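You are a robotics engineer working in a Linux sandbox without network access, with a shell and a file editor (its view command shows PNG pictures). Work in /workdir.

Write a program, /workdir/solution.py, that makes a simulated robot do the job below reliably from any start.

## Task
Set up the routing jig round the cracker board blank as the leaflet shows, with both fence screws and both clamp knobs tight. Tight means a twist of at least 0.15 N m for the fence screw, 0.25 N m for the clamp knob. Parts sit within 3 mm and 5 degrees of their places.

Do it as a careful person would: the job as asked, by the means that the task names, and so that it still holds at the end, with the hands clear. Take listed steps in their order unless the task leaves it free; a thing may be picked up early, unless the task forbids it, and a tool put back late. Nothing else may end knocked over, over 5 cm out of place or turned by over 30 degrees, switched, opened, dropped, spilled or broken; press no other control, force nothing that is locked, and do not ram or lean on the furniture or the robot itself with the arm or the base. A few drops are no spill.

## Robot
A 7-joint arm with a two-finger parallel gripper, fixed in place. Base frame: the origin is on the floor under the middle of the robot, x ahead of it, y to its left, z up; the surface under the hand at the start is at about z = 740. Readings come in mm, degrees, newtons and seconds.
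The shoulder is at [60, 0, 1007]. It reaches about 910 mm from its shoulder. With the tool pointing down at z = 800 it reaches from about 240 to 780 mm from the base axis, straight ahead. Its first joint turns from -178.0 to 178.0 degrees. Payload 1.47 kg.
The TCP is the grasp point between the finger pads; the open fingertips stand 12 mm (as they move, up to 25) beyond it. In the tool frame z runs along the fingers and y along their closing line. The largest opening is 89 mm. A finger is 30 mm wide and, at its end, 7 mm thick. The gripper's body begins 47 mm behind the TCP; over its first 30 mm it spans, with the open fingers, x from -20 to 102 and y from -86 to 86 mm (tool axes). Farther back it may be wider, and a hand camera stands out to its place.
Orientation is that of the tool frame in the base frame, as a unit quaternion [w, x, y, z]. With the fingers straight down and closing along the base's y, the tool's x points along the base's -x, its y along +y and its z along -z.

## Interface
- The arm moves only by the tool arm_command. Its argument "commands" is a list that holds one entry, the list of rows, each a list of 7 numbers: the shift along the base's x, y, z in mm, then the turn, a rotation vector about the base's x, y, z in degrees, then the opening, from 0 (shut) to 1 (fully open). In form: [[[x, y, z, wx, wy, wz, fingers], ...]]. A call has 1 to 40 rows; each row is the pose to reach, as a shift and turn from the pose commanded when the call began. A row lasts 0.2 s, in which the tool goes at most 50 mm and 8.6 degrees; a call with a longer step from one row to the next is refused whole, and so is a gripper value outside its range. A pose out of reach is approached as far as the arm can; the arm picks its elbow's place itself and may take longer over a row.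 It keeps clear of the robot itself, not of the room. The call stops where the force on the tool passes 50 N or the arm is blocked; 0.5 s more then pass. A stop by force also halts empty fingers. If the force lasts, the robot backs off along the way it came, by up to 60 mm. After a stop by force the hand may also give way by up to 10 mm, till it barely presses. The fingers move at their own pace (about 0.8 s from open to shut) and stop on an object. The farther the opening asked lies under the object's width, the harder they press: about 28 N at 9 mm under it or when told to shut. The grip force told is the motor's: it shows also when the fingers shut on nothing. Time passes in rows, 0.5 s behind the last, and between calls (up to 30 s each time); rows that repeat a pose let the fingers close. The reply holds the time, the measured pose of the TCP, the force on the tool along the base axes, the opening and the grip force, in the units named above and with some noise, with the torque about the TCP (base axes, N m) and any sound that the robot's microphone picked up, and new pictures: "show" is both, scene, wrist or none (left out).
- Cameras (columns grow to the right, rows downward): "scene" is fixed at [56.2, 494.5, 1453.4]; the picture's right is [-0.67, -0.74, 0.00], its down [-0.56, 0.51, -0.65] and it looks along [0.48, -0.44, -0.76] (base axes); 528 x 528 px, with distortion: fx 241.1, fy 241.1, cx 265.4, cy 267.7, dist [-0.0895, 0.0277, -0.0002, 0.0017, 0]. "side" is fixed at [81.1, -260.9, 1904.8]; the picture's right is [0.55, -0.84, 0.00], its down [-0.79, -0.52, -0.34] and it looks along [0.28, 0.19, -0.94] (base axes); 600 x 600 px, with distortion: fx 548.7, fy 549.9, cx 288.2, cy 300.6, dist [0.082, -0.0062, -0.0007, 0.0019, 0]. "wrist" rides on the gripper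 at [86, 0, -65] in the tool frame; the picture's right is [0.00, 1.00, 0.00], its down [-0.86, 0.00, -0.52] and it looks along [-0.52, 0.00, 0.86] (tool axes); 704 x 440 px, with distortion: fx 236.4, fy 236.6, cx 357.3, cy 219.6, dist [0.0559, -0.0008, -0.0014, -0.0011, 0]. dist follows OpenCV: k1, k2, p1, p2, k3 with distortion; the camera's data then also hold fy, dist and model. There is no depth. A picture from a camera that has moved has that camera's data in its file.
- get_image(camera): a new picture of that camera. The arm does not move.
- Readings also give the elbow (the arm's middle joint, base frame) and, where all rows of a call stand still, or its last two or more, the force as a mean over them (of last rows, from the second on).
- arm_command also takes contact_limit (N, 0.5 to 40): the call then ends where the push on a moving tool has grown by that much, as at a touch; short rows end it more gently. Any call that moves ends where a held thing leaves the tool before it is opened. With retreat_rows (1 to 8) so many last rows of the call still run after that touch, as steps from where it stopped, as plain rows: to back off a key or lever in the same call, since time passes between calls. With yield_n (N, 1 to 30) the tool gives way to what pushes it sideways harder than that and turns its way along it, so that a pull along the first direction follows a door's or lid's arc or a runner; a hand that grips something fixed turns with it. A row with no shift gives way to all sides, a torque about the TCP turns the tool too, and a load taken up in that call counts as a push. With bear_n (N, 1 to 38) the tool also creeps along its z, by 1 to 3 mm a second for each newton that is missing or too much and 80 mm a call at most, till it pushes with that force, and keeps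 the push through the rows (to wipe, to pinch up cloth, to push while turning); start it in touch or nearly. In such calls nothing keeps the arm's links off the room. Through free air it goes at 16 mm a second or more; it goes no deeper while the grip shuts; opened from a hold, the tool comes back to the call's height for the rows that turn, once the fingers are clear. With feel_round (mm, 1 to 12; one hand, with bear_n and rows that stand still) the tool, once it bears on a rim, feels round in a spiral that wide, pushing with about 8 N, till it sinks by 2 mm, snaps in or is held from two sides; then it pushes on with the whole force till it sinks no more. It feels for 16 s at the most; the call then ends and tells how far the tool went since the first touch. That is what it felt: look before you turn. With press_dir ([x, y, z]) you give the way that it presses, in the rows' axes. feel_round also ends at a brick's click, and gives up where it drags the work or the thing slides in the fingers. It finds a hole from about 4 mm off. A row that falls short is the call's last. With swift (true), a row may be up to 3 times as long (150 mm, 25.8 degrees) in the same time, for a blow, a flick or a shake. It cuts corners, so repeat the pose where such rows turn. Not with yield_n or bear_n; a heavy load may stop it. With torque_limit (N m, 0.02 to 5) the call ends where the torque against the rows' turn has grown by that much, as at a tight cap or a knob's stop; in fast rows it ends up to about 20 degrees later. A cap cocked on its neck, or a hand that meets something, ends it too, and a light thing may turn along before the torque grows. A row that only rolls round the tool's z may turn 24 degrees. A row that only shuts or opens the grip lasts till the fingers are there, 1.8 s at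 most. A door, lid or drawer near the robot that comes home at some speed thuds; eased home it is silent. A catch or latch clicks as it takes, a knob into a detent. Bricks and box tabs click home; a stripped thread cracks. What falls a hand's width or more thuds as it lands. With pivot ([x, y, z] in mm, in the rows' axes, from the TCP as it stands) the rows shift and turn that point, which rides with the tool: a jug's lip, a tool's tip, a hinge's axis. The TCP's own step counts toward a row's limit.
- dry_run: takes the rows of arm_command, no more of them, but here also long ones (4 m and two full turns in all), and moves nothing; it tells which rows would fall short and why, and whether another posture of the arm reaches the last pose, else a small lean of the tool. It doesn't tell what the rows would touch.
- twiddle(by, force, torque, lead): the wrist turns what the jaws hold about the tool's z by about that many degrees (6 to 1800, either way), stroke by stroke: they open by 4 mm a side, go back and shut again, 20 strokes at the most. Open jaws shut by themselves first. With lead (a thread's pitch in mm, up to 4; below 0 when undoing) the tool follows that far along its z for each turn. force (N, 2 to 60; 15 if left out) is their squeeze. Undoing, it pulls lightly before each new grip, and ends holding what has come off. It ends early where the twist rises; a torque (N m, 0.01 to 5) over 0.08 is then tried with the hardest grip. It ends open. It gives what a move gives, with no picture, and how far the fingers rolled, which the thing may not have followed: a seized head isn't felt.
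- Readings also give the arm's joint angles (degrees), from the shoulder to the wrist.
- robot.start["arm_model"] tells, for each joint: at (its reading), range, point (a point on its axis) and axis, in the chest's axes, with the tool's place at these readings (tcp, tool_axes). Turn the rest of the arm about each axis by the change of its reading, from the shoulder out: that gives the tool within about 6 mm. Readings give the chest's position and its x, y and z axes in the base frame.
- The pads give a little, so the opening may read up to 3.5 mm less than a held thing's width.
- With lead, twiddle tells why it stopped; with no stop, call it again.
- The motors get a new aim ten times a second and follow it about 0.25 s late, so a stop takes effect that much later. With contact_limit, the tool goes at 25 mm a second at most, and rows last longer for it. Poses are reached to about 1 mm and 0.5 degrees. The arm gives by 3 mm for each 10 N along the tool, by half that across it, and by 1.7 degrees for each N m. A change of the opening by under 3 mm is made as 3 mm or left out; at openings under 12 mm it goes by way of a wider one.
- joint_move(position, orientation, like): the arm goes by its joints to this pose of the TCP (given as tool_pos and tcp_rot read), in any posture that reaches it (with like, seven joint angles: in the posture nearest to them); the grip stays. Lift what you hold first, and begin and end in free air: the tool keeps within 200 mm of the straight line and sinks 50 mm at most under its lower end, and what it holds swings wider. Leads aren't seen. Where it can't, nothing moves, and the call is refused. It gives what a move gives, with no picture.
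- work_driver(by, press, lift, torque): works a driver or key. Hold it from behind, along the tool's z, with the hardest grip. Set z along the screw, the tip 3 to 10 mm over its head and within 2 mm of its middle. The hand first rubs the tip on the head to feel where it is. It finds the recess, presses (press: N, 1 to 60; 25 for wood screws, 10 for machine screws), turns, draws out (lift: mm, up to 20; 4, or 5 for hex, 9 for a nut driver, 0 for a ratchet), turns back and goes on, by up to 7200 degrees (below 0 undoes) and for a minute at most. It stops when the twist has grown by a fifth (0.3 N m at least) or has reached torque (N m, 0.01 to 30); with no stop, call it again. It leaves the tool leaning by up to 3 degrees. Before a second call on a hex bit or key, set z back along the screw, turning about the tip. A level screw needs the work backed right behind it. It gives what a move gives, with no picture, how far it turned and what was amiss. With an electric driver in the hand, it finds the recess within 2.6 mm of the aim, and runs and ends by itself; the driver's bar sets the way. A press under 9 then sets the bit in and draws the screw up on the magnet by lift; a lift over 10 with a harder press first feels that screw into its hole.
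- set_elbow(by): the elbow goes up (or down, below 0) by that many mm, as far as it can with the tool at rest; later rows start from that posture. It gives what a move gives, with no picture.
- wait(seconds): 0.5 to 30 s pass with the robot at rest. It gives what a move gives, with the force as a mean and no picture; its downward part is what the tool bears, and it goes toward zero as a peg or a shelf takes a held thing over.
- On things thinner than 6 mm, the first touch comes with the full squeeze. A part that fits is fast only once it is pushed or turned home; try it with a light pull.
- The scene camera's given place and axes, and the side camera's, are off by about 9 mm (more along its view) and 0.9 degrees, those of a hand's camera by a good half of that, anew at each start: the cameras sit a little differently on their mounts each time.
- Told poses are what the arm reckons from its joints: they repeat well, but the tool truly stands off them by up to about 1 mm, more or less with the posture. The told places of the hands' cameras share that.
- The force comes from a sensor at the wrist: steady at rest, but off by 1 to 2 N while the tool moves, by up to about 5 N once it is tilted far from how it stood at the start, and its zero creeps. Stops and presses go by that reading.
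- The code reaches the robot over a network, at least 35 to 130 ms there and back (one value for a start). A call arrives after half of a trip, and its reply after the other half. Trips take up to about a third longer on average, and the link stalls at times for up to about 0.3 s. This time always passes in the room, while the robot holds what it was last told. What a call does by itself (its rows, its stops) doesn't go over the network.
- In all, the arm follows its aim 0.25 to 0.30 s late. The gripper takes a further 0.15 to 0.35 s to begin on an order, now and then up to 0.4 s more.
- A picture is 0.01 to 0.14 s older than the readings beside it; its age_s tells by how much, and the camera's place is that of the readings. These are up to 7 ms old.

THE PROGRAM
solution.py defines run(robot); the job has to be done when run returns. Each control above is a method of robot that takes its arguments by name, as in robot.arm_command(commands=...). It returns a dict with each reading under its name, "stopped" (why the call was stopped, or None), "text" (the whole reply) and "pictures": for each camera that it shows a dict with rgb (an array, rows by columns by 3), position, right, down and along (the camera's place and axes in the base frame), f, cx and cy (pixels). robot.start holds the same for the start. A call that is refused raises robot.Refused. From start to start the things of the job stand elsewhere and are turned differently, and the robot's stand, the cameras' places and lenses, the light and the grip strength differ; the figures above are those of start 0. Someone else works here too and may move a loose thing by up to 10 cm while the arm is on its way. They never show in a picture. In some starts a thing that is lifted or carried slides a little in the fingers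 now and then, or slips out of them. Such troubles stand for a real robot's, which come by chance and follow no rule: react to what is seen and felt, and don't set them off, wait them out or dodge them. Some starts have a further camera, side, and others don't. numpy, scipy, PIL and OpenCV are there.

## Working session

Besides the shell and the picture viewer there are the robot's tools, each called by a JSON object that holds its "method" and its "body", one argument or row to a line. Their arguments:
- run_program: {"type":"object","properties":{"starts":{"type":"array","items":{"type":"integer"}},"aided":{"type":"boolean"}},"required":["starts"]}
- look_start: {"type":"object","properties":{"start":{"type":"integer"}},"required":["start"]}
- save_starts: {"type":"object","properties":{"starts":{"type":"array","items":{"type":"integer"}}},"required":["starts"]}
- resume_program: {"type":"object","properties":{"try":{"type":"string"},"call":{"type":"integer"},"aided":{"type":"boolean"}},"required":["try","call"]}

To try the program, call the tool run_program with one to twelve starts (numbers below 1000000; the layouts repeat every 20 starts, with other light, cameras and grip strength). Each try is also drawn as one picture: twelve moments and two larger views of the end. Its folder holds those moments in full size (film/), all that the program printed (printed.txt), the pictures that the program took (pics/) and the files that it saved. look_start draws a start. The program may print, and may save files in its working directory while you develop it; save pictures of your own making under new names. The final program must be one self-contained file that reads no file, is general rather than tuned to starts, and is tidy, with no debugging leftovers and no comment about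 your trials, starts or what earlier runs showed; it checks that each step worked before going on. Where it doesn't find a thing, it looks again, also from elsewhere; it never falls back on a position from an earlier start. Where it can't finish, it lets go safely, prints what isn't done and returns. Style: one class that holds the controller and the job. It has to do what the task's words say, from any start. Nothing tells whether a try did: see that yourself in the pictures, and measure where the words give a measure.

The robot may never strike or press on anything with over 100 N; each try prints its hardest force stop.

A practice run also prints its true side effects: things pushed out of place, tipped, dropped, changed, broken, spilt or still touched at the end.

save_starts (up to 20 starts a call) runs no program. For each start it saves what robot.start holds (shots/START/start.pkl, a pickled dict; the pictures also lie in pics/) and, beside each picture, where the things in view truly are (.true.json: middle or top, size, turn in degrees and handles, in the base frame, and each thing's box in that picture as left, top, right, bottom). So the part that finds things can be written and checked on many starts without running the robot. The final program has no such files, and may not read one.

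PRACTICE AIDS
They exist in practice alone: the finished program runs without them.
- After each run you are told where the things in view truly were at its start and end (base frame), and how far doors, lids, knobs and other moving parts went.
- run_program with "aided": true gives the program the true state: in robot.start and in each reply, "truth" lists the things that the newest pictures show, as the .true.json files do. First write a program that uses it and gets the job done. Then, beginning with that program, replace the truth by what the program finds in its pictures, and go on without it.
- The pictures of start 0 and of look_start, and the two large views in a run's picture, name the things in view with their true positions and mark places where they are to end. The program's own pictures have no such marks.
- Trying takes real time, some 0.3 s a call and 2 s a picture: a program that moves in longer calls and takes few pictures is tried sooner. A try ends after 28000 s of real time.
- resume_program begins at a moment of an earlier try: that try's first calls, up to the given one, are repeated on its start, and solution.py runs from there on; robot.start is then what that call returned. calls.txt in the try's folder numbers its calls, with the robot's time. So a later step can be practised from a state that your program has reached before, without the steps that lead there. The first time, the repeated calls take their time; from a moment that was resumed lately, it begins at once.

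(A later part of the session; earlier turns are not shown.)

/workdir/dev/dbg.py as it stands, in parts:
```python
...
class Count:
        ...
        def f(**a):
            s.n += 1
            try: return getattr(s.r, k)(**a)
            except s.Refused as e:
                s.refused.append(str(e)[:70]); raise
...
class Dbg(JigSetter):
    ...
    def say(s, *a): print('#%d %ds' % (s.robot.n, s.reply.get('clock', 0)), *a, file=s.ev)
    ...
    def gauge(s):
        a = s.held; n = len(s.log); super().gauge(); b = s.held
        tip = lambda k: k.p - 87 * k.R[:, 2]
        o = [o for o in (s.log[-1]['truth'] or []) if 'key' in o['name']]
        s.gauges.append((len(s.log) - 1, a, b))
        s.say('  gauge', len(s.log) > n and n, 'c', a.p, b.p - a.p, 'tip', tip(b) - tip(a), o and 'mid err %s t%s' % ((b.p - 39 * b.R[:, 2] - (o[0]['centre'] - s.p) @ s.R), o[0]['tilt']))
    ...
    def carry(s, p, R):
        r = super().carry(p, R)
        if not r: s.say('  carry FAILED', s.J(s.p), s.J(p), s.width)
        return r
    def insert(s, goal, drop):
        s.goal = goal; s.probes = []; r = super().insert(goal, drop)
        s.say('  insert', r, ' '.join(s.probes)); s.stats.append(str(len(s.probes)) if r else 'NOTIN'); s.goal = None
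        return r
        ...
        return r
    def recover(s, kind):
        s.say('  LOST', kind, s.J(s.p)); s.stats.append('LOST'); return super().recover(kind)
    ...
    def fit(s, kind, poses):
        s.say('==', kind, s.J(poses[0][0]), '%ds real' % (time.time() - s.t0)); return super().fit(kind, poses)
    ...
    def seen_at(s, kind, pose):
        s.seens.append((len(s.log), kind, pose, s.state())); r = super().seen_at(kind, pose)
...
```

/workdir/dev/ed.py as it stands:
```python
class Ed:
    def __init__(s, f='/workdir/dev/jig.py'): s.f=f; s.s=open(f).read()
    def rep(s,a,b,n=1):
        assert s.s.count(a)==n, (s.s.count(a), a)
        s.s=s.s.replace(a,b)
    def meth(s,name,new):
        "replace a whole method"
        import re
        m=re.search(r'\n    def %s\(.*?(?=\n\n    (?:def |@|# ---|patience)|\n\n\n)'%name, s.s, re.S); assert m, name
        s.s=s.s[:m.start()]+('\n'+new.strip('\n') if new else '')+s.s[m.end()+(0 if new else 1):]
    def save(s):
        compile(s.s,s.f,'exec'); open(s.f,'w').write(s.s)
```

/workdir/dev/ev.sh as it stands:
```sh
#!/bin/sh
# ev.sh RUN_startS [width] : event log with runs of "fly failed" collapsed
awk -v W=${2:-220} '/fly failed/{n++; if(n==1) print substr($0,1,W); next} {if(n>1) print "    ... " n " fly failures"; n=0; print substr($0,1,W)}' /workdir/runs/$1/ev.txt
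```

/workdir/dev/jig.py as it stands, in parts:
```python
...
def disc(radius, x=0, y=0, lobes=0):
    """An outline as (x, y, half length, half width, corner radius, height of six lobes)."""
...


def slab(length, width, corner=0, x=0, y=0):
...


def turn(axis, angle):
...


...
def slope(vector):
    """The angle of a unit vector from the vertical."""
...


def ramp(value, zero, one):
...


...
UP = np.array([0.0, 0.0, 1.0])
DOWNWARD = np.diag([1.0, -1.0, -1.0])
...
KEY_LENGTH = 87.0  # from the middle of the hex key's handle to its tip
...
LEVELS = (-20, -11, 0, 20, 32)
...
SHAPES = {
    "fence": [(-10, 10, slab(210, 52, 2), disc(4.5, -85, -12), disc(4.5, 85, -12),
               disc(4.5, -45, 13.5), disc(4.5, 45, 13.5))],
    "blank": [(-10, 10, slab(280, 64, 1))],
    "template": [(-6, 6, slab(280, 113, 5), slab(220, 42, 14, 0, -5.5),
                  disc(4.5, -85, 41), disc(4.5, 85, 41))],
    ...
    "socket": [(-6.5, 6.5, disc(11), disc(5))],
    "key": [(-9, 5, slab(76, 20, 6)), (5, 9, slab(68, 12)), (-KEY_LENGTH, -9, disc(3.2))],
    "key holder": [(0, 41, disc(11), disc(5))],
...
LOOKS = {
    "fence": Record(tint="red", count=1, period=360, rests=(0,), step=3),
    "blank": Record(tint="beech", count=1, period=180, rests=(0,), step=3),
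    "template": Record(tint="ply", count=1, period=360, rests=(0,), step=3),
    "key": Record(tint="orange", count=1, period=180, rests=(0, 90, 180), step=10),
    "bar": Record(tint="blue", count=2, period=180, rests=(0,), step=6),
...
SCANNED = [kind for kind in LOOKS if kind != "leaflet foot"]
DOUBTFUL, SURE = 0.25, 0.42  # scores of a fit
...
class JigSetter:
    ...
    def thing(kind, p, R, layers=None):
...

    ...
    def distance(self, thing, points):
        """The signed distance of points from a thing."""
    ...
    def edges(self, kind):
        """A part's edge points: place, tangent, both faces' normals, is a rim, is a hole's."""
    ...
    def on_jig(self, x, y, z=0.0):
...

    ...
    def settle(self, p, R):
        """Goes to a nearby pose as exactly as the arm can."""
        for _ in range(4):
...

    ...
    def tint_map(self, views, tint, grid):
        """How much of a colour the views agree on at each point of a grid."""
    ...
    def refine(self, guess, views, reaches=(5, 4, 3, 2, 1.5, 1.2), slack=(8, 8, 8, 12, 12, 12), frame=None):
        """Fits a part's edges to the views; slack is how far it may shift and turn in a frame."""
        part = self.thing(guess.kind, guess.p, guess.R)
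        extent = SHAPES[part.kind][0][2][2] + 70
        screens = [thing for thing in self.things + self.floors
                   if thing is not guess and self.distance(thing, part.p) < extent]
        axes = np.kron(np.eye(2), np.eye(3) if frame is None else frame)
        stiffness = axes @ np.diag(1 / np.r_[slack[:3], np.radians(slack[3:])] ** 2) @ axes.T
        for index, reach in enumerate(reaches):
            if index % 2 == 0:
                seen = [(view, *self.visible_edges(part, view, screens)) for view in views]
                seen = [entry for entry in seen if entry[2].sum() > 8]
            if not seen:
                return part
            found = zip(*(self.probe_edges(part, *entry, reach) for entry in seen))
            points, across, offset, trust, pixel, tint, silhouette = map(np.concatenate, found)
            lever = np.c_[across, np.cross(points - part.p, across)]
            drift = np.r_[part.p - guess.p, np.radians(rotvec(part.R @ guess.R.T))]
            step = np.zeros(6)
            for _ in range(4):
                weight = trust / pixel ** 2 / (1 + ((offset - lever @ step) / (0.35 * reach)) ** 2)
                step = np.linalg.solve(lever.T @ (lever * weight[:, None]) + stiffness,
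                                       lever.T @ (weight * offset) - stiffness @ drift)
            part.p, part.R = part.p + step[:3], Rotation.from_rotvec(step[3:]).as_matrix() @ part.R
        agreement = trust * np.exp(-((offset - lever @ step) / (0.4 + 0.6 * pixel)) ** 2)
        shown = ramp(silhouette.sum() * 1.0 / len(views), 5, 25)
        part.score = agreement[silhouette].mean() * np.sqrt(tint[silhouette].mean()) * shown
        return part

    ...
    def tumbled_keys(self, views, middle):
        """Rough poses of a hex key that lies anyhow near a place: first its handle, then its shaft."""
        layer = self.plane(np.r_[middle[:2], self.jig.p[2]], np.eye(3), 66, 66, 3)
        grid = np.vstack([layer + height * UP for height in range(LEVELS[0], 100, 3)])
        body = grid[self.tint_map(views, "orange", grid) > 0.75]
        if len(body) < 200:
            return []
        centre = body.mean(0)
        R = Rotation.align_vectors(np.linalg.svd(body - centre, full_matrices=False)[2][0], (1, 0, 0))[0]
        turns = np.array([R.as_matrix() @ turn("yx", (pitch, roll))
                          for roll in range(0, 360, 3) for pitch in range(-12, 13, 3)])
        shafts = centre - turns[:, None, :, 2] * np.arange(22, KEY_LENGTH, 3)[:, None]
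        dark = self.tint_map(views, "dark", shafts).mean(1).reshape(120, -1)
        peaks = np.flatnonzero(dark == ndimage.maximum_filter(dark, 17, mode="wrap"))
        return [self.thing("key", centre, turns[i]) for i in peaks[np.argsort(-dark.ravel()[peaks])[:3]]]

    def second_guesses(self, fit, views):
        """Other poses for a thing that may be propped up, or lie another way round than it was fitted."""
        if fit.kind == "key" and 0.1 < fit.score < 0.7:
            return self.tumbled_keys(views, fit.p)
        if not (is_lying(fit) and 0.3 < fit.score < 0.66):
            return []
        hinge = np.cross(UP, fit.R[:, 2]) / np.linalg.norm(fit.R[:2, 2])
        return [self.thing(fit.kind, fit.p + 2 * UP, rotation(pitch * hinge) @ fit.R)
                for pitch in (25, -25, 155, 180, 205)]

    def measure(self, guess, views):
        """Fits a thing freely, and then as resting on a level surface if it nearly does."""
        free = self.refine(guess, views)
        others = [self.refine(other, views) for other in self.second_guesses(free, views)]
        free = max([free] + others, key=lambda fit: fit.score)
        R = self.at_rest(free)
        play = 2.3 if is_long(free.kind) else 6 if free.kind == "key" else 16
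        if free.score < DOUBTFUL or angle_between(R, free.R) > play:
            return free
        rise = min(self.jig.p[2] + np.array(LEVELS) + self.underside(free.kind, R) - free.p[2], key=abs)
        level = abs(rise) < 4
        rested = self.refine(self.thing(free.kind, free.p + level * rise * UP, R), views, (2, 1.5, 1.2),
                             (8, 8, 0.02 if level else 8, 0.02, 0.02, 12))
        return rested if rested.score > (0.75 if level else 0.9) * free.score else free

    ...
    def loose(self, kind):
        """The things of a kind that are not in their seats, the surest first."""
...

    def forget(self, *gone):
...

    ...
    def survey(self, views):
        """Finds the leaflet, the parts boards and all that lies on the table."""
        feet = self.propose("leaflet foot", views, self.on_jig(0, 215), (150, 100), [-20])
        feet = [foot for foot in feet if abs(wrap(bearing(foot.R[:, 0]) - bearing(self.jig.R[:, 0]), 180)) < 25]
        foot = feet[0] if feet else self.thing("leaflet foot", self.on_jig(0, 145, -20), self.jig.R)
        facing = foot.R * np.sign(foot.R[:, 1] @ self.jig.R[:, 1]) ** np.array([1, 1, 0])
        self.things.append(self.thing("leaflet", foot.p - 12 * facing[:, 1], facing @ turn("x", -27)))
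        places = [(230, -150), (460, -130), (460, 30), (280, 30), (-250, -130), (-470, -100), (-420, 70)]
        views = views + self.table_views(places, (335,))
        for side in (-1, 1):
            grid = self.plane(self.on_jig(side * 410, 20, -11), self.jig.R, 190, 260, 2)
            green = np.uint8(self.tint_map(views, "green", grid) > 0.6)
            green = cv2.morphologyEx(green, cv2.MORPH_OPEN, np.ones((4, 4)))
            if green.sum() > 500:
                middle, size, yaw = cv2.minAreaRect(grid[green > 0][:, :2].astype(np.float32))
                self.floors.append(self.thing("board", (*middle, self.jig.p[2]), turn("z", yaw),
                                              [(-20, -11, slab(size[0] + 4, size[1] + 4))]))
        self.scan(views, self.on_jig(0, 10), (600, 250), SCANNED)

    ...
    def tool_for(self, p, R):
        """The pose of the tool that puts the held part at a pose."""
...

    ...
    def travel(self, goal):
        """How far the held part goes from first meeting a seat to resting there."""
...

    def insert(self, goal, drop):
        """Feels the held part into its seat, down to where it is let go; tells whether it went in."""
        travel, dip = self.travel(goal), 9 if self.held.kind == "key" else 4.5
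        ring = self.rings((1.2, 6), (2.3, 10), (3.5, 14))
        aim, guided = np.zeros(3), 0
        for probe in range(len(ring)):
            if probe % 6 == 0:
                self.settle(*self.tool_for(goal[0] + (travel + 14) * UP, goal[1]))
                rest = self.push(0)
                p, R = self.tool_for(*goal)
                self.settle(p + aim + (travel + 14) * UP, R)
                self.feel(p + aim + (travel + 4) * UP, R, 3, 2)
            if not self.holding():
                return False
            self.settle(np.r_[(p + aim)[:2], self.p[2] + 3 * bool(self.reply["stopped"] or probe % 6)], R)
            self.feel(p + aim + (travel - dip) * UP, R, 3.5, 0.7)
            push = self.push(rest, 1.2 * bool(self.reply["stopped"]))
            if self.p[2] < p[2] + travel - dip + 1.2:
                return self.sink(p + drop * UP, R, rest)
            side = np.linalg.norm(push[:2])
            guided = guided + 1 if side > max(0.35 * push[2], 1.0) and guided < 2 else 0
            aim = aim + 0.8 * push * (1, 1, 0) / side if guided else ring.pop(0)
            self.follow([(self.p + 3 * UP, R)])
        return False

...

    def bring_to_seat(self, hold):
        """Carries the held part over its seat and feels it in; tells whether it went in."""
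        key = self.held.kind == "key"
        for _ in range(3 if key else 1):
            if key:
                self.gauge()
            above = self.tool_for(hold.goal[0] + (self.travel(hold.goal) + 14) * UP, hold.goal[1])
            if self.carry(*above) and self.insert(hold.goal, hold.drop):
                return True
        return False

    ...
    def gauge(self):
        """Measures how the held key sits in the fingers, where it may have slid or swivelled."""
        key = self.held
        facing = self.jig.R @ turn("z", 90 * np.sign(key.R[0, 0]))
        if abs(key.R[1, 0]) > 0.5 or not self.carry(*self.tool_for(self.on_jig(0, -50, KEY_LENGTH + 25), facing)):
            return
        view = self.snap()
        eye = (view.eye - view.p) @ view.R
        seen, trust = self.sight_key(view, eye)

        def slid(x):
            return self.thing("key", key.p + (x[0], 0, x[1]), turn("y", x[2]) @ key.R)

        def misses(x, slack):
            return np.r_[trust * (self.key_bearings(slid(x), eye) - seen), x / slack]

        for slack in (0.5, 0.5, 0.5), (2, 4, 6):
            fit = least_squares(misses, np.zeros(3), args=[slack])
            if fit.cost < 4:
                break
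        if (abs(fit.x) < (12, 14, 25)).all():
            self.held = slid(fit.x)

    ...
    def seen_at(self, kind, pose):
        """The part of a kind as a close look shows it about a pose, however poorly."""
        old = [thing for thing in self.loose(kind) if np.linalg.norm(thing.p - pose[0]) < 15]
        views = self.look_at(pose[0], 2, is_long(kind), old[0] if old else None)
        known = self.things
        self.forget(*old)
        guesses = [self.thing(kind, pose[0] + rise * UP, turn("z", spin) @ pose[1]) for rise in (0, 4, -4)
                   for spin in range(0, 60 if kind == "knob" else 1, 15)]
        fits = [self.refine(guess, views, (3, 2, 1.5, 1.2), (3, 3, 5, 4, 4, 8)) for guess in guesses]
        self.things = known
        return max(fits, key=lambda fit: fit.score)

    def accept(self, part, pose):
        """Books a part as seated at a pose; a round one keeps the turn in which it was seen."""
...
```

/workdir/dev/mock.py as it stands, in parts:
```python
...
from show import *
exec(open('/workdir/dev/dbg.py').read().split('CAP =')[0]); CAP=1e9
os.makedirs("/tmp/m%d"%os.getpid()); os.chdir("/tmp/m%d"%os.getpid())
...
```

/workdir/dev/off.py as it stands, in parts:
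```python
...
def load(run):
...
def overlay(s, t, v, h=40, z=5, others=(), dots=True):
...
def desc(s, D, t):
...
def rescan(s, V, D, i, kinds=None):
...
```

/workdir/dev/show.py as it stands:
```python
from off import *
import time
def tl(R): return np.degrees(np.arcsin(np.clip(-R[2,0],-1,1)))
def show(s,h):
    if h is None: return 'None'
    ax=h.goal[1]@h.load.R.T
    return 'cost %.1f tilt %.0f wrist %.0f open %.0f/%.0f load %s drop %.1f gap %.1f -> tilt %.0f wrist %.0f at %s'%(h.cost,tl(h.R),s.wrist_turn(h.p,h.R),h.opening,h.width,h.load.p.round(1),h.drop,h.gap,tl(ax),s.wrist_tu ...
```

```bash
cd /workdir; sh dev/ev.sh 025_start314 900 | sed -n '/drive (-45/,/== peg/p'; grep -h gauge runs/025_*/ev.txt | cut -c1-140; cat dev/o43.py
```

```text
#396 746s   drive (-45, 57, 11) arc 25 tilt 10
#398 751s   gauge 51 c [-2.3 -0.   9.2] [0.1 0.  0. ] tip [0.2 0.  0. ] mid err [0.5 0.2 0.1] t0
#406 768s    STOP stopped in row 15: the torque grew by the amount asked; the commanded pose is now the measured one [-0.4 -0.1 -0.8]
#414 778s   drive True 0.00 [-0.5 -0.2 -1.1]>[-0.2 -0.2 -4.7]-48! 0.05 0.46 0.45
#416 781s   gauge 52 c [-2.2 -0.   9.3] [-0.   0.  -0.1] tip [-0.1  0.  -0.1] mid err [ 0.5 -0.6  0.2] t0
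#641 1070s   insert True [-0.1 0.4 44.4][0 -0 3] [-0.3 -1.5 44.3][-0 1 2] [1.3 -0 44.2][0 0 3] [-0.9 0.9 44.3][0 -0 3] [0.1 -1 44.3][0 -0 3] [1  1.8 44.2][0 -0 2] [-0.9 0.4 44.1][0 -0 3] [-0.1 1.9 44.1][-1 -1 3] [-0.8 -2.2 44.2][-1 -1 3] [1.7 1.5 44.2][-0 -1 3] [-2.5 0.1 43.8][-1 -1 3] [1.8 -1.2 44 ][-0 -1 3] [0.6 2.3 44 ][-0 -0 2] [-2.3 -0.1 43.8][-1 -0 3] [2.4 -0.5 44.2][-0 -0 3] [-2  2.5 44 ][0 -1 3] [0.6 -2.5 44 ][-0 -0 2] [-2.5 2.7 43.8][-0 -0 2] [0.2 -3.5 43.8][-1 -0 2] [1.9 1.5 43.8][-0 -0 3] [-3.8 0.5 43.7][-1 -0 3] [2 -2 43.6][-1 -0 3] [1.4 3.8 44 ][-1 -0 3] [-1.6 -2.8 43.6][-1 0 3] [5.4 0.1 32 ][2 -1 1] [5.4 0.1 32 ][2 -1 1] [5.9 0.1 3.6][2 -2 6] [6.2 0.5 3.7][-0 -3 11]
#651 1088s   scan 9 [481.   35.6  79.7] (160, 160) key:0.62
#651 1088s  inspect 8 NONE for key 0.36 [481.   35.6  79.7] t1 y0.3 err [ 26.7 -78.   43.5] t158
#658 1107s  inspect 10 key 0.61 [404.9  24.4  -0.9] t158 y-10.9 err [ 15.4  -1.9 -37.1] t158
#658 1107s == key [474.8  35.1  76. ] 1420s real
#665 1122s  inspect 11 key 0.59 [404.9  24.2  -0.6] t158 y-10.9 err [ 15.3  -2.  -36.8] t158
#665 1122s   take cost 11.0 tilt 10 wr 34 open 22/6 load [34.8 -0.  76.4] drop 0.0 gap 20.0 -> tilt -58 wr 92 [ 80. -55.  19.]
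#679 1165s   gripped 6.8 off [-0.4  0.3 -0.3] F [-0.8 -0.3 -0.5]
#693 1195s  inspect 12 key 0.67 [ 80.8 -55.6  10. ] t90 y75.2 err [11.1 38.1 -0.1] t90
#693 1195s   take cost 18.2 tilt -55 wr -88 open 92/76 load [-8.  -0.  10.4] drop 0.0 gap 0.8 -> tilt 35 wr -133 [475.  35.  76.]
#704 1215s   gripped 76.0 off [ 0.8  0.7 -0.3] F [-0.3  0.9  4.9]
#705 1219s   gauge False c [-8.1 -0.  10.2] [0. 0. 0.] tip [0. 0. 0.] mid err [ 43.5  -0.8 -30.6] t90
#741 1272s   insert True [0.1 0.2 41.7][0 -0 2] [1.5 -0.5 41.4][0 -0 3] [-0.6 1.1 31.3][-0 1 0] [-0.6 1.1 31.4][-0 0 0] [-0.3 1.4 1.4][-3 0 4]
#748 1284s  seen_at 5 key 0.93 [473.3  37.1  75.6] t1 y0.3 err [ 1.2  0.7 38.5] t0 miss [-1.5  2.  -0.4]
#755 1295s  inspect 13 key 0.87 [473.2  36.9  76. ] t0 y0.7 err [ 1.   0.7 38.8] t0
#755 1295s == peg [-148.5  -15.     1. ] 1618s real
#408 792s   gauge 52 c [-3.1  0.   9. ] [0.7 0.  0.4] tip [1.  0.  0.2] mid err [-0.1  0.   0.5] t1
#428 824s   gauge 53 c [-2.4  0.   9.4] [0.3 0.  0.1] tip [0.2 0.  0.1] mid err [0.2 0.1 1. ] t0
#450 858s   gauge 54 c [-2.2  0.   9.5] [ 0.2  0.  -0. ] tip [0. 0. 0.] mid err [0.  0.  0.3] t0
#407 793s   gauge 58 c [-2.6  0.   9.1] [0.3 0.  0.1] tip [-0.3  0.   0.4] mid err [-0.4 -0.5  0.6] t0
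#437 840s   gauge 59 c [-2.3  0.   9.2] [2.9 0.  1. ] tip [-3.4  0.   4.3] mid err [ 0.   0.5 -0.1] t4
#463 877s   gauge 60 c [ 0.6  0.  10.2] [-0.  0.  0.] tip [-0.1  0.   0. ] mid err [ 0.1 -0.  -0.5] t1
#404 793s   gauge 57 c [-2.1 -0.   8.4] [0.4 0.  0.1] tip [0.7 0.  0. ] mid err [-0.9  0.9  0.1] t0
#422 823s   gauge 58 c [-1.8 -0.   8.5] [0.2 0.  0. ] tip [0.3 0.  0. ] mid err [-0.6  0.7  0.1] t1
#450 860s   gauge 59 c [-1.6 -0.   8.5] [ 0.1  0.  -0. ] tip [ 0.1  0.  -0. ] mid err [0.2 0.9 0.8] t0
#345 625s   gauge 43 c [-2.5 -0.   8.9] [-0.   0.  -0.1] tip [ 0.2  0.  -0.1] mid err [0.6 0.  0.5] t0
#381 671s   gauge 44 c [-2.5 -0.   8.8] [-0.1  0.  -0.1] tip [-0.   0.  -0.1] mid err [ 0.6 -0.1  0. ] t0
#399 700s   gauge 45 c [-2.5 -0.   8.7] [-0.1  0.  -0.1] tip [-0.   0.  -0.1] mid err [ 0.6 -0.3  0.5] t0
#283 562s   gauge 51 c [-3.  -0.   9.1] [0.1 0.  0.1] tip [-0.   0.   0.2] mid err [-0.9 -0.7  0.4] t1
#370 726s   gauge 62 c [-2.  -0.   9.3] [-0.1  0.  -0. ] tip [-0.4  0.   0.1] mid err [-0.6 -0.4  0.7] t0
#534 1019s   gauge 77 c [-2.8  0.   8.6] [0.1 0.  0.1] tip [-0.1  0.   0.2] mid err [-0.3 -0.4  0.7] t1
#558 1055s   gauge 78 c [-2.7  0.   8.7] [0.2 0.  0.1] tip [0.1 0.  0.2] mid err [-0.4 -0.5  0.5] t0
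#578 1086s   gauge 79 c [-2.5  0.   8.8] [ 0.1  0.  -0. ] tip [0. 0. 0.] mid err [-0.6  0.2  1. ] t1
#435 798s   gauge 52 c [-1.8  0.   8.2] [-0.   0.  -0.2] tip [-0.1  0.  -0.2] mid err [-0.   0.3 -0.5] t0
#453 827s   gauge 53 c [-1.8  0.   8. ] [ 0.   0.  -0.1] tip [ 0.1  0.  -0.1] mid err [-0.5 -0.1 -0.7] t0
#473 858s   gauge 54 c [-1.8  0.   7.9] [-0.1  0.  -0.2] tip [-0.2  0.  -0.2] mid err [-0.3  0.  -0. ] t0
#401 772s   gauge 51 c [-2.4  0.   8.9] [0.1 0.  0.1] tip [0.4 0.  0. ] mid err [-0.2  0.   0.6] t1
#429 810s   gauge 52 c [-2.3  0.   9. ] [-0.  0.  0.] tip [ 0.1  0.  -0. ] mid err [-0.2  0.4 -0.1] t0
#449 842s   gauge 53 c [-2.3  0.   9. ] [-0.  0.  0.] tip [0.1 0.  0. ] mid err [-0.1  0.2  0.1] t0
#382 725s   gauge 50 c [-2.3 -0.   9.2] [0.1 0.  0. ] tip [0.1 0.  0. ] mid err [ 0.2 -0.2  0.4] t1
#398 751s   gauge 51 c [-2.3 -0.   9.2] [0.1 0.  0. ] tip [0.2 0.  0. ] mid err [0.5 0.2 0.1] t0
#416 781s   gauge 52 c [-2.2 -0.   9.3] [-0.   0.  -0.1] tip [-0.1  0.  -0.1] mid err [ 0.5 -0.6  0.2] t0
#705 1219s   gauge False c [-8.1 -0.  10.2] [0. 0. 0.] tip [0. 0. 0.] mid err [ 43.5  -0.8 -30.6] t90
#406 786s   gauge 51 c [-3.3 -0.   8.9] [0.3 0.  0.1] tip [0.1 0.  0.3] mid err [0.  1.1 1.8] t1
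#426 817s   gauge 52 c [-3. -0.  9.] [0.3 0.  0. ] tip [0.  0.  0.2] mid err [0.2 0.8 1.9] t1
#446 848s   gauge 53 c [-2.7 -0.   9. ] [ 0.1  0.  -0.1] tip [-0.3 -0.   0.1] mid err [0.4 0.4 0.7] t1
#331 641s   gauge False c [-2.7 -0.   9.1] [0. 0. 0.] tip [0. 0. 0.] mid err [-20.    0.9 -36.9] t0
#331 641s   gauge False c [-2.7 -0.   9.1] [0. 0. 0.] tip [0. 0. 0.] mid err [-20.    0.9 -36.9] t0
#331 641s   gauge False c [-2.7 -0.   9.1] [0. 0. 0.] tip [0. 0. 0.] mid err [-20.    0.9 -36.9] t0
#360 700s   gauge 82 c [-2.9  0.   9.2] [3.4 0.  0.6] tip [1. 0. 2.] mid err [ 1.7 -0.2  0.8] t1
#438 869s   gauge 93 c [-2.1  0.   9.8] [11.7  0.  -8.9] tip [ 15.5   0.  -11.3] mid err [14.3 -0.1 -9.5] t0
#501 983s   gauge False c [-3.4  0.  12.3] [0. 0. 0.] tip [0. 0. 0.] mid err [ 12.6  -1.7 -32.4] t90
#564 1101s   gauge False c [-7.9 -0.  12. ] [0. 0. 0.] tip [0. 0. 0.] mid err [ 21.2  -4.3 -30.1] t90
from show import *
import glob,re
for run in sorted(glob.glob('/workdir/runs/024_*')):
    run=run.split('/')[-1]; s,V,D=load(run); lastb=None; out=[]
    s.carry=lambda *a:True
    for i,a,b in D['gauges']:
        if lastb is None or not np.allclose(a.p,lastb.p): s.held=base=a; out.append('\n   grip tilt %.0f:'%np.degrees(np.arcsin(a.R[0,2]))); n=0
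        lastb=b; n+=1
        if n>4 or abs(base.R[1,0])>0.5: continue
        v=V[i]; s.snap=lambda:v; s.gauge(); k=s.held
        tip=lambda k:k.p-87*k.R[:,2]
        o=[o for o in v.truth if 'key' in o['name']]
        w=v.R@(tip(k)-tip(base)); hor=w@(v.R[:,0]*(1,1,0))/np.linalg.norm(v.R[:2,0])
        out.append('(%.1f %.1f t%.0f/%s)'%(hor,w[2],slope((v.R@k.R)[:,2]),o and o[0]['tilt']))
    print(run,' '.join(out))
```

```bash
cd /workdir/dev; cat > o50.py <<'E'
from show import *
run='025_start319'
s,V,D=load(run)
rows=[]
for k in (17,20,21,23):
    vs,m=rescan(s,V,D,k,['key'])
    t=s.loose('key')[0]; print(k,desc(s,D,t))
    rows.append(np.vstack([overlay(s,t,v,75,2) for v in vs[:3]]))
g=[cv2.resize(V[i].rgb[:, 200:500],(300,450)) for i in (82,93)]
cv2.imwrite('/tmp/f.png',np.hstack(rows+[np.vstack(g)])[...,::-1])
E
python o50.py
```

```text
17 key       0.60 jig [432.8  23.3   0.3] tilt  61 err [21.1 34.3  1.1] tilt 90
20 key       0.52 jig [484.4  96.1   1.1] tilt  60 err [-14.    0.9   1.9] tilt 90
21 key       0.58 jig [482.7  93.6  -0.1] tilt  67 err [-16.5   2.5   0.7] tilt 90
23 key       0.73 jig [474.5  88.8  -0.5] tilt   7 err [-21.3  10.8   0.4] tilt 90
```

View /tmp/f.png

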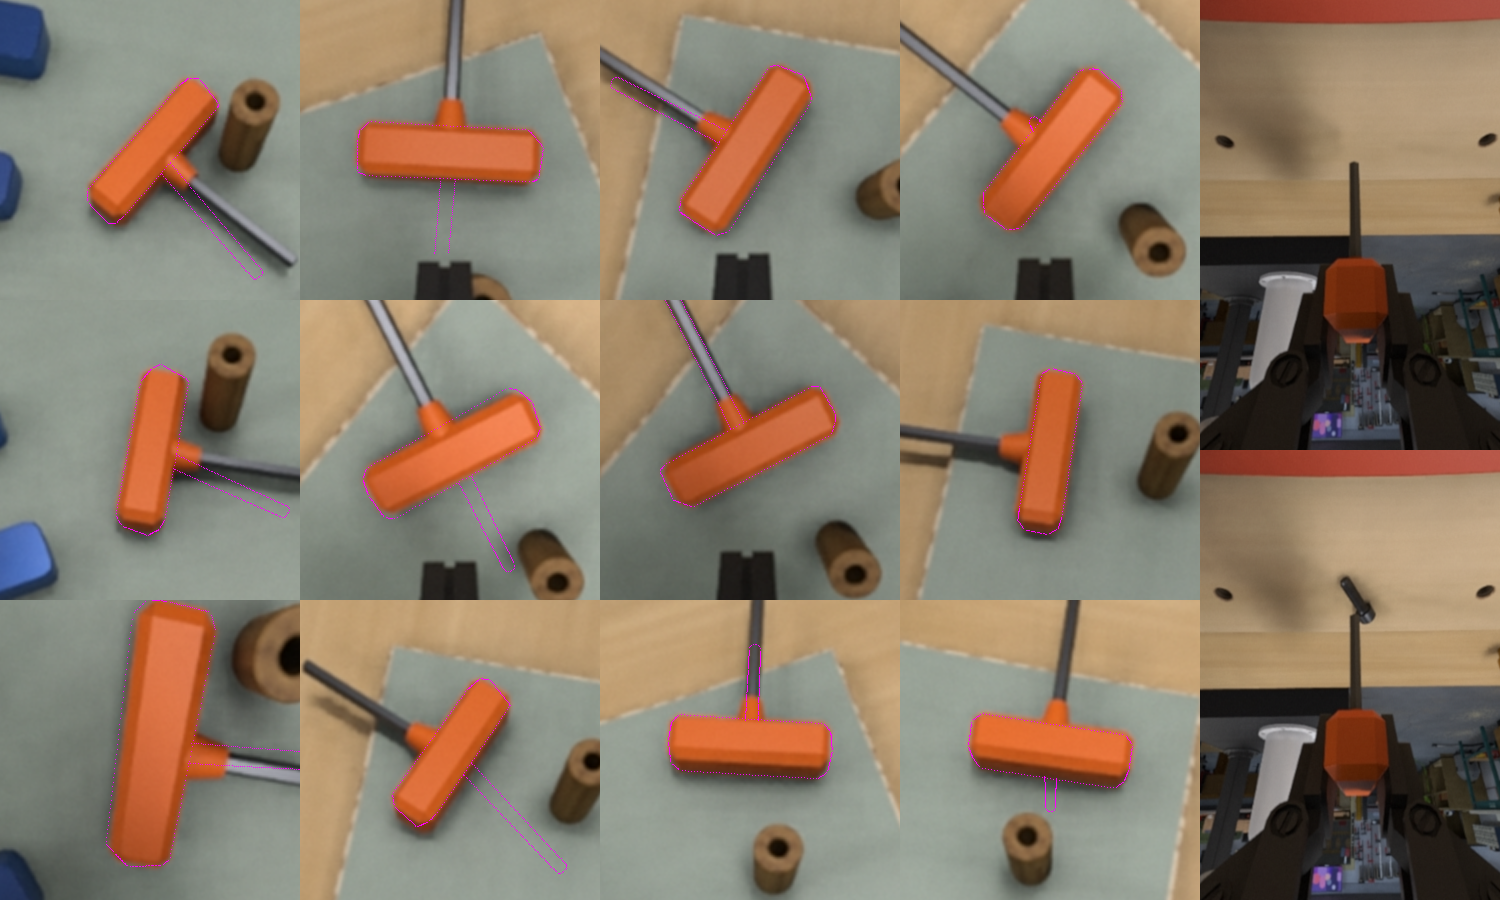

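```bash
cd /workdir/dev; cat > o51.py <<'E'
from show import *
import glob,collections
res=collections.defaultdict(list)
for run in sorted(glob.glob('/workdir/runs/025_*'))+sorted(glob.glob('/workdir/runs/024_*'))[:5]:
    run=run.split('/')[-1]; s,V,D=load(run)
    jobs=[]
    for n,m,sp,k,st in D['scans']:
        if sp[0]<100: jobs.append(('scan',n,m,st,None))
    for n,kind,pose,st in D['seens']: jobs.append(('seen',[n,n+1],pose[0],st,kind))
    for what,n,m,st,kind in jobs:
        s.things,s.floors=pickle.loads(st)
        c=[t for t in s.things if np.linalg.norm(t.p-m)<12 and t.kind in('peg','post','knob','screw')]
        kind=kind or (c and c[0].kind)
        if kind not in('peg','post','knob','screw'): continue
        s.forget(*c); vs=[V[j] for j in n]
        tr=[o for v in vs for o in v.truth or [] if o['name'].split()[-1]==kind]
        if not tr: continue
        o=min(tr,key=lambda o:np.linalg.norm(m-o['centre']))
        if np.linalg.norm(m-o['centre'])>25 or 20<o['tilt']<160: continue
        R=c[0].R if c and c[0].R[2,2]>0.9 else np.eye(3)
        mid=np.mean(SHAPES[kind][0][:2]); p=np.r_[m[:2],o['centre'][2]]
        if o['tilt']>90: p=p-2*mid*UP
        up=s.refine(s.thing(kind,p,R),vs)
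        fl=s.refine(s.thing(kind,up.p+2*mid*up.R[:,2],up.R@turn('x',180)),vs)
        if o['tilt']>90: print(run,what,kind,'FLIPPED up %.2f flip %.2f'%(up.score,fl.score))
        elif up.score>0.3: res[kind,what].append(fl.score/up.score)
    V.c.clear()
for k,v in res.items(): print(k,len(v),np.sort(v)[-6:],np.median(v).round(2))
E
time python o51.py
```

```text
025_start313 scan peg FLIPPED up 0.73 flip 0.70
025_start313 scan peg FLIPPED up 0.63 flip 0.59
025_start313 seen peg FLIPPED up 0.58 flip 0.55
('peg', 'scan') 41 [0.83 0.85 0.86 0.87 0.89 0.93] 0.76
('post', 'scan') 22 [0.82 0.83 0.83 0.84 0.84 0.87] 0.81
('knob', 'scan') 24 [0.84 0.85 0.85 0.86 0.87 0.89] 0.82
('screw', 'seen') 59 [1.   1.   1.03 1.07 1.07 1.1 ] 0.85
('peg', 'seen') 38 [0.66 0.66 0.66 0.67 0.67 0.74] 0.57
('post', 'seen') 26 [0.8  0.8  0.8  0.85 0.86 0.91] 0.77
('knob', 'seen') 49 [0.86 0.86 0.86 0.87 0.98 1.28] 0.82
('screw', 'scan') 3 [0.51 0.53 0.57] 0.53
real	0m54.248s
user	0m52.817s
sys	0m1.395s
```

```bash
cd /workdir/dev; cat > o52.py <<'E'
from show import *
s,V,D=load('025_start313'); rows=[]
for k in (10,11,8,17):
    n,m,sp,kk,st=D['scans'][k]; s.things,s.floors=pickle.loads(st); vs=[V[j] for j in n]
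    c=[t for t in s.things if np.linalg.norm(t.p-m)<12 and t.kind=='peg']; s.forget(*c)
    up=s.refine(c[0],vs); fl=s.refine(s.thing('peg',up.p+13*up.R[:,2],up.R@turn('x',180)),vs)
    print(k,up.score,fl.score,fl.p-up.p,slope(fl.R[:,2]))
    rows.append(np.hstack([overlay(s,t,v,25,4,dots=d) for t,d in((up,0),(fl,1)) for v in vs[:3]]))
cv2.imwrite('/tmp/f.png',np.vstack(rows)[...,::-1])
E
python o52.py
```

```text
10 0.6957606424374344 0.7337382688618465 [ -0.07   0.05 -10.12] 5.718954930774844
11 0.6261158242488778 0.5802736215110201 [ 0.16  0.07 11.93] 179.01640584117519
8 0.6061693589904151 0.5405663153128903 [ 0.06 -1.47  9.99] 166.16292636102517
17 0.5856579582203421 0.4410039607796519 [-0.05  0.42 13.87] 176.53762780102105
```

View /tmp/f.png

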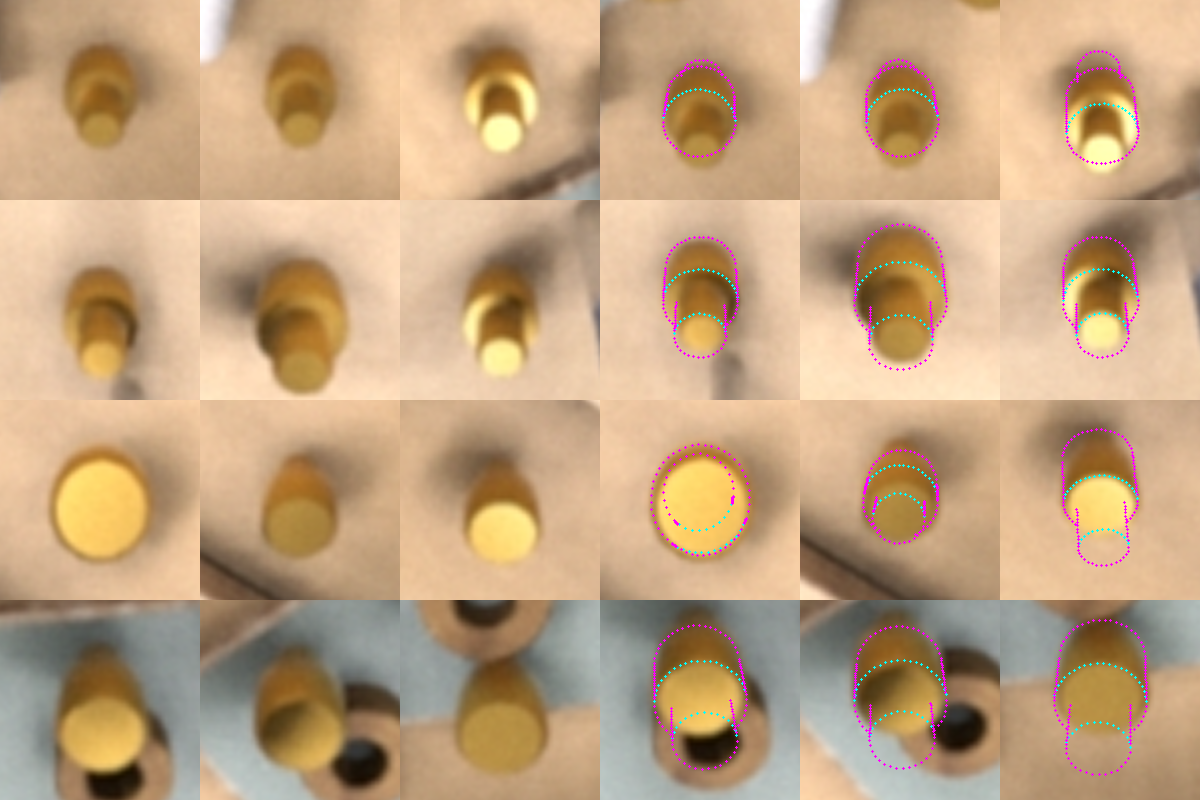

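```bash
cd /workdir/dev; python - <<'E'
from ed import Ed
e=Ed()
e.rep('''seated=False, score=0.0, fresh=True)''','''seated=False, score=0.0, evidence=0.0, fresh=True)''')
e.rep('''        part.score = agreement[silhouette].mean() * np.sqrt(tint[silhouette].mean()) * shown
''','''        part.score = agreement[silhouette].mean() * np.sqrt(tint[silhouette].mean()) * shown
        part.evidence = (agreement - 0.5).sum()
''')
e.save()
E
sed -e "s/'FLIPPED up %.2f flip %.2f'%(up.score,fl.score)/'FLIPPED up %.2f flip %.2f'%(up.evidence,fl.evidence)/" -e "s#fl.score/up.score#fl.evidence-up.evidence#" o51.py > o53.py; python o53.py
```

```text
025_start313 scan peg FLIPPED up 64.92 flip 86.65
025_start313 scan peg FLIPPED up 55.16 flip 70.74
025_start313 seen peg FLIPPED up 37.02 flip 40.57
('peg', 'scan') 41 [-33.35 -31.26 -27.58 -21.5  -20.52 -15.41] -45.48
('post', 'scan') 22 [-69.37 -67.35 -67.06 -64.7  -60.42 -50.65] -74.6
('knob', 'scan') 24 [-106.03  -90.24  -87.76  -82.26  -62.73  -53.51] -121.89
('screw', 'seen') 59 [ 2.93  6.02  6.41  7.87 10.26 21.77] -15.32
('peg', 'seen') 38 [-37.03 -34.72 -32.72 -32.47 -30.84 -29.39] -45.25
('post', 'seen') 26 [-47.33 -46.7  -46.19 -33.77 -25.61 -18.45] -52.41
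('knob', 'seen') 49 [-60.36 -59.6  -48.07 -46.85 -43.69  63.6 ] -86.38
('screw', 'scan') 3 [-94.22 -88.7  -62.85] -88.7
```

```bash
cd /workdir/dev; cat > /tmp/e2.py <<'E'
import sys; sys.path.insert(0,'/workdir/dev')
from ed import Ed
e=Ed()
e.rep('''(5, 9, slab(68, 12)), (-KEY_LENGTH, -9, disc(3.2))],''','''(5, 9, slab(68, 12)), (-21, -9, disc(5.5)), (-KEY_LENGTH, -21, disc(3.2))],''')
e.rep('''        shown = ramp(silhouette.sum() * 1.0 / len(views), 5, 25)
        part.score = agreement[silhouette].mean() * np.sqrt(tint[silhouette].mean()) * shown
''','''        outline = part.p + self.edges(part.kind)[::5, :3] @ part.R.T
        sunk = -min(self.distance(floor, outline).min() for floor in self.floors)
        plausible = ramp(silhouette.sum() / len(views), 5, 25) * ramp(sunk, 9, 5)
        part.score = agreement[silhouette].mean() * np.sqrt(tint[silhouette].mean()) * plausible
''')
e.rep('''[(-20, -11, slab(size[0] + 4''','''[(-40, -11, slab(size[0] + 4''')
e.rep('''        shafts = centre - turns[:, None, :, 2] * np.arange(22, KEY_LENGTH, 3)[:, None]
        dark = self.tint_map(views, "dark", shafts).mean(1).reshape(120, -1)
        peaks = np.flatnonzero(dark == ndimage.maximum_filter(dark, 17, mode="wrap"))
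        return [self.thing("key", centre, turns[i]) for i in peaks[np.argsort(-dark.ravel()[peaks])[:3]]]
''','''        shafts = centre - turns[:, None, :, 2] * np.arange(15, KEY_LENGTH, 2)[:, None]
        steel = sum(self.tint_map(views, tint, shafts[:, 4:]).mean(1) for tint in ("dark", "white"))
        votes = steel + self.tint_map(views, "orange", shafts[:, :3]).mean(1)
        votes = (votes * (shafts[:, -1, 2] > self.jig.p[2] + LEVELS[0] - 5)).reshape(120, -1)
        peaks = np.flatnonzero(votes == ndimage.maximum_filter(votes, 17, mode="wrap"))
        return [self.thing("key", centre, turns[i]) for i in peaks[np.argsort(-votes.ravel()[peaks])[:3]]]
''')
e.rep('''fit.kind == "key" and 0.1 < fit.score < 0.7:''','''fit.kind == "key" and fit.score < 0.7:''')
e.rep('''    def measure(self, guess, views):
        """Fits a thing freely, and then as resting on a level surface if it nearly does."""
        free = self.refine(guess, views)
''','''    def right_way_up(self, fit, views):
        """A standing peg or post with its shank at that end of its head for which more edges speak."""
        if fit.kind not in ("peg", "post") or abs(fit.R[2, 2]) < 0.9 or fit.score < DOUBTFUL:
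            return fit
        middle = fit.p + sum(SHAPES[fit.kind][0][:2]) * fit.R[:, 2]
        flipped = self.refine(self.thing(fit.kind, middle, fit.R @ DOWNWARD), views)
        return max(fit, flipped, key=lambda one: one.evidence - 3 * one.R[2, 2] if one.score > 0 else -np.inf)

    def measure(self, guess, views):
        """Fits a thing freely, and then as resting on a level surface if it nearly does."""
        free = self.right_way_up(self.refine(guess, views), views)
''')
e.rep('''        fits = [self.refine(guess, views, (3, 2, 1.5, 1.2), (3, 3, 5, 4, 4, 8)) for guess in guesses]
        self.things = known
        return max(fits, key=lambda fit: fit.score)
''','''        fits = [self.refine(guess, views, (3, 2, 1.5, 1.2), (3, 3, 5, 4, 4, 8)) for guess in guesses]
        best = self.right_way_up(max(fits, key=lambda fit: fit.score), views)
        self.things = known
        return best
''')
e.rep('''        if abs(key.R[1, 0]) > 0.5 or not self.carry(*self.tool_for(self.on_jig(0, -50, KEY_LENGTH + 25), facing)):
            return
''','''
        def clear_background(x):
            strip = np.array([self.on_jig(x, y, 5) for y in range(-95, -10, 10)])
            return min(25, *(self.distance(thing, strip).min() for thing in self.things))

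        place = self.on_jig(max((0, 45, -45), key=clear_background), -50, KEY_LENGTH + 25)
        if abs(key.R[1, 0]) > 0.5 or not self.carry(*self.tool_for(place, facing)):
            return
''')
e.rep('''    def insert(self, goal, drop):''','''    def insert(self, goal, drop, probes):''')
e.rep('''        for probe in range(len(ring)):''','''        for probe in range(probes):''')
e.meth('bring_to_seat','''
    def feels_walls(self):
        """Whether the held part is stopped on both sides, as it is in a hole."""
        p, R, walls = self.p, self.R, 0
        self.settle(p + 3 * UP, R)
        for side in (1, -1):
            self.feel(p + 3 * UP + 7 * side * R[:, 1], R, 2.5, 0.6)
            walls += bool(self.reply["stopped"])
            self.settle(p + 3 * UP, R)
        self.feel(p, R, 4, 1.5)
        return walls == 2

    def bring_to_seat(self, hold):
        """Carries the held part over its seat and feels it in; tells whether it went in."""
        key = self.held.kind == "key"
        for probes in (7, 30, 30) if key else (30,):
            if key:
                self.gauge()
            p, R = self.tool_for(hold.goal[0] + (self.travel(hold.goal) + 14) * UP, hold.goal[1])
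            if self.carry(p, R):
                if self.insert(hold.goal, hold.drop, probes) and (not key or self.feels_walls()):
                    return True
                self.feel(np.r_[self.p[:2], p[2] + 8], self.R, 25, 5)
        return False
''')
e.save()
d=Ed('/workdir/dev/dbg.py')
d.rep('def insert(s, goal, drop):','def insert(s, goal, drop, n):'); d.rep('super().insert(goal, drop)','super().insert(goal, drop, n)')
d.rep('''    def recover(s, kind):''','''    def feels_walls(s):
        s.walls = []; r = super().feels_walls(); s.say('  walls', r, s.walls); s.walls = None; s.stats.append('W' if r else 'NOWALL'); return r
    walls = None
    def feel(s, p, R, force=4.0, step=1.5):
        a = s.p; r = super().feel(p, R, force, step)
        if s.walls is not None: s.walls.append('%.1f %s' % (np.linalg.norm(s.p - a), s.force))
        return r
    def recover(s, kind):''')
d.save()
E
python /tmp/e2.py; python o44.py | cut -c1-200; python o50.py; cat > o54.py <<'E'
from show import *
s,V,D=load('025_start313')
for k in (9,10,11,8,17):
    vs,m=rescan(s,V,D,k,['peg']); print(k,[desc(s,D,t) for t in s.loose('peg') if np.linalg.norm(t.p-m)<60])
n,kind,pose,st=D['seens'][5]; s.things,s.floors=pickle.loads(st); s.look_at=lambda *a:[V[n],V[n+1]]; print(desc(s,D,s.seen_at(kind,pose)))
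E
python o54.py
```

```text
024_start210 7 ['key       0.72 jig [  1.2 -71.   35.7] tilt  52 er'] truth [   0.69 -101.67   12.67] {'size': [76.0, 20.0, 96.0], 'yaw': 178.0, 'tilt': 52, 'foot_top_z': [712.0, 831.0]}
024_start219 10 ['key       0.66 jig [69.4 63.7 58. ] tilt  90 err ['] truth [30.43 62.76 58.27] {'size': [76.0, 20.0, 96.0], 'yaw': 32.0, 'tilt': 90, 'foot_top_z': [780.0, 856.0]}
024_start214 14 ['key       0.65 jig [564.9  25.   -5.6] tilt 170 er'] truth [572.69  25.04  33.23] {'size': [76.0, 20.0, 96.0], 'yaw': -112.0, 'tilt': 170, 'foot_top_z': [739.0, 847.0]}
024_start208 17 ['key       0.52 jig [555.2  41.8  -4.2] tilt 168 er'] truth [561.83  43.47  35.41] {'size': [76.0, 20.0, 96.0], 'yaw': 63.0, 'tilt': 168, 'foot_top_z': [739.0, 849.0]}
024_start214 8 ['key       0.60 jig [ 34.3 -76.1  10.2] tilt  90 er'] truth [ -2.28 -66.1   10.23] {'size': [76.0, 20.0, 96.0], 'yaw': -14.0, 'tilt': 90, 'foot_top_z': [760.0, 780.0]}
024_start202 9 ['key       0.68 jig [  19.3 -197.5  -11. ] tilt 180'] truth [  19.71 -198.26   27.92] {'size': [76.0, 20.0, 96.0], 'yaw': 55.0, 'tilt': 180, 'foot_top_z': [740.0, 836.0]}
17 key       0.56 jig [432.9  23.6  -0.9] tilt  90 err [21.4 34.2 -0.1] tilt 90
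20 key       0.42 jig [483.1  94.5  -0.8] tilt  90 err [-15.6   2.1   0.1] tilt 90
21 key       0.54 jig [482.7  93.3  -0.2] tilt  90 err [-16.8   2.6   0.6] tilt 90
23 key       0.53 jig [474.5  87.3  -0.7] tilt  90 err [-22.8  10.7   0.1] tilt 90
9 ['peg       0.66 jig [ 215.6 -145.6   -6. ] tilt 180 err [-0.7  0.  -0.5] tilt 180']
10 ['peg       0.65 jig [ 215.3 -145.8   -6. ] tilt 180 err [-1.   0.1 -0.5] tilt 180']
11 ['peg       0.58 jig [-149.1  -14.5   14. ] tilt 180 err [-0.7 -0.3 -0.5] tilt 180']
8 ['peg       0.63 jig [ 176.1 -124.4   -6. ] tilt   0 err [-0.6  1.  -0.5] tilt 0']
17 ['peg       0.58 jig [ 256.7 -160.9    3. ] tilt   0 err [-0.5  0.1 -0.5] tilt 0']
peg       0.53 jig [-147.9  -14.3    4.6] tilt 170 err [ 0.3 -1.1 -9.9] tilt 180
```

```bash
cd /workdir/dev; python - <<'E'
from ed import Ed
e=Ed()
e.rep('''        part.score = agreement[silhouette].mean() * np.sqrt(tint[silhouette].mean()) * plausible
''','''        coloured = min(tint[silhouette].mean() * (1.6 if part.kind == "key" else 1), 1)  # its shaft is bare
        part.score = agreement[silhouette].mean() * np.sqrt(coloured) * plausible
''')
e.rep('fit.kind == "key" and fit.score < 0.7:','fit.kind == "key" and fit.score < 0.8:')
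e.save()
E
python o44.py | cut -c1-80; python o50.py; cat > o55.py <<'E'
"replay all scans of some runs and compare with truth"
from show import *
import glob,time
for run in sys.argv[1:]:
    s,V,D=load(run); t0=time.time(); bad=[]; n=0; low=[]
    for k,sc in enumerate(D['scans']):
        vs,m=rescan(s,V,D,k)
        if sc[2][0]>100 and k>0: continue
        tr=[o for v in vs for o in v.truth or []]
        for kind in sc[3]:
            if kind=='socket': continue
            L=[o for o in tr if o['name'].split()[-1]==kind]
            for t in s.loose(kind):
                if not t.fresh or not L or (k and np.linalg.norm(t.p-m)>30): continue
                c=t.p-(39*t.R[:,2] if kind=='key' else 0)
                o=min(L,key=lambda o:np.linalg.norm(c-o['centre'])); n+=1
                dt=abs(slope(t.R[:,2])-o['tilt'])
                if LOOKS[kind].period==180 and kind!='key': dt=min(dt,180-dt)
                if (np.linalg.norm(c-o['centre'])>(8 if k==0 else 4) or dt>12) and t.score>SURE: bad.append('%d:%s %.2f e%.0f t%.0f/%d'%(k,kind,t.score,np.linalg.norm(c-o['centre']),slope(t.R[:,2]),o['tilt']))
                elif k and t.score<0.5: low.append('%d:%s %.2f'%(k,kind,t.score))
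        if k==0: found=' '.join('%s%d'%(kind[:2],len(s.loose(kind))) for kind in SCANNED)
    print(run,'%ds'%(time.time()-t0),n,found,'BAD',bad,'low',low)
E
(python o55.py 025_start302 025_start303 025_start304 025_start306 025_start308 > /tmp/a.txt &  python o55.py 025_start310 025_start313 025_start314 025_start315 025_start319 > /tmp/b.txt; wait); cat /tmp/a.txt /tmp/b.txt
```

```text
024_start210 7 ['key       0.86 jig [  1.2 -71.   35.7] tilt  52 er'] truth [   
024_start219 10 ['key       0.83 jig [69.4 63.7 58. ] tilt  90 err ['] truth [30
024_start214 14 ['key       0.80 jig [564.9  25.   -5.6] tilt 170 er'] truth [57
024_start208 17 ['key       0.66 jig [555.2  41.8  -4.2] tilt 168 er'] truth [56
024_start214 8 ['key       0.71 jig [ 34.3 -76.1  10.2] tilt  90 er'] truth [ -2
024_start202 9 ['key       0.83 jig [  19.3 -197.5  -11. ] tilt 180'] truth [  1
17 key       0.71 jig [432.9  23.6  -0.9] tilt  90 err [21.4 34.2 -0.1] tilt 90
20 key       0.48 jig [483.5  93.6   5. ] tilt  90 err [-16.5   1.8   5.8] tilt 90
21 key       0.68 jig [482.7  93.3  -0.2] tilt  90 err [-16.8   2.6   0.6] tilt 90
23 key       0.67 jig [474.5  87.3  -0.7] tilt  90 err [-22.8  10.7   0.1] tilt 90
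Still running in the background as job /tmp/bash_jobs.1000/71b73e4c3234 (pid 25359).
```

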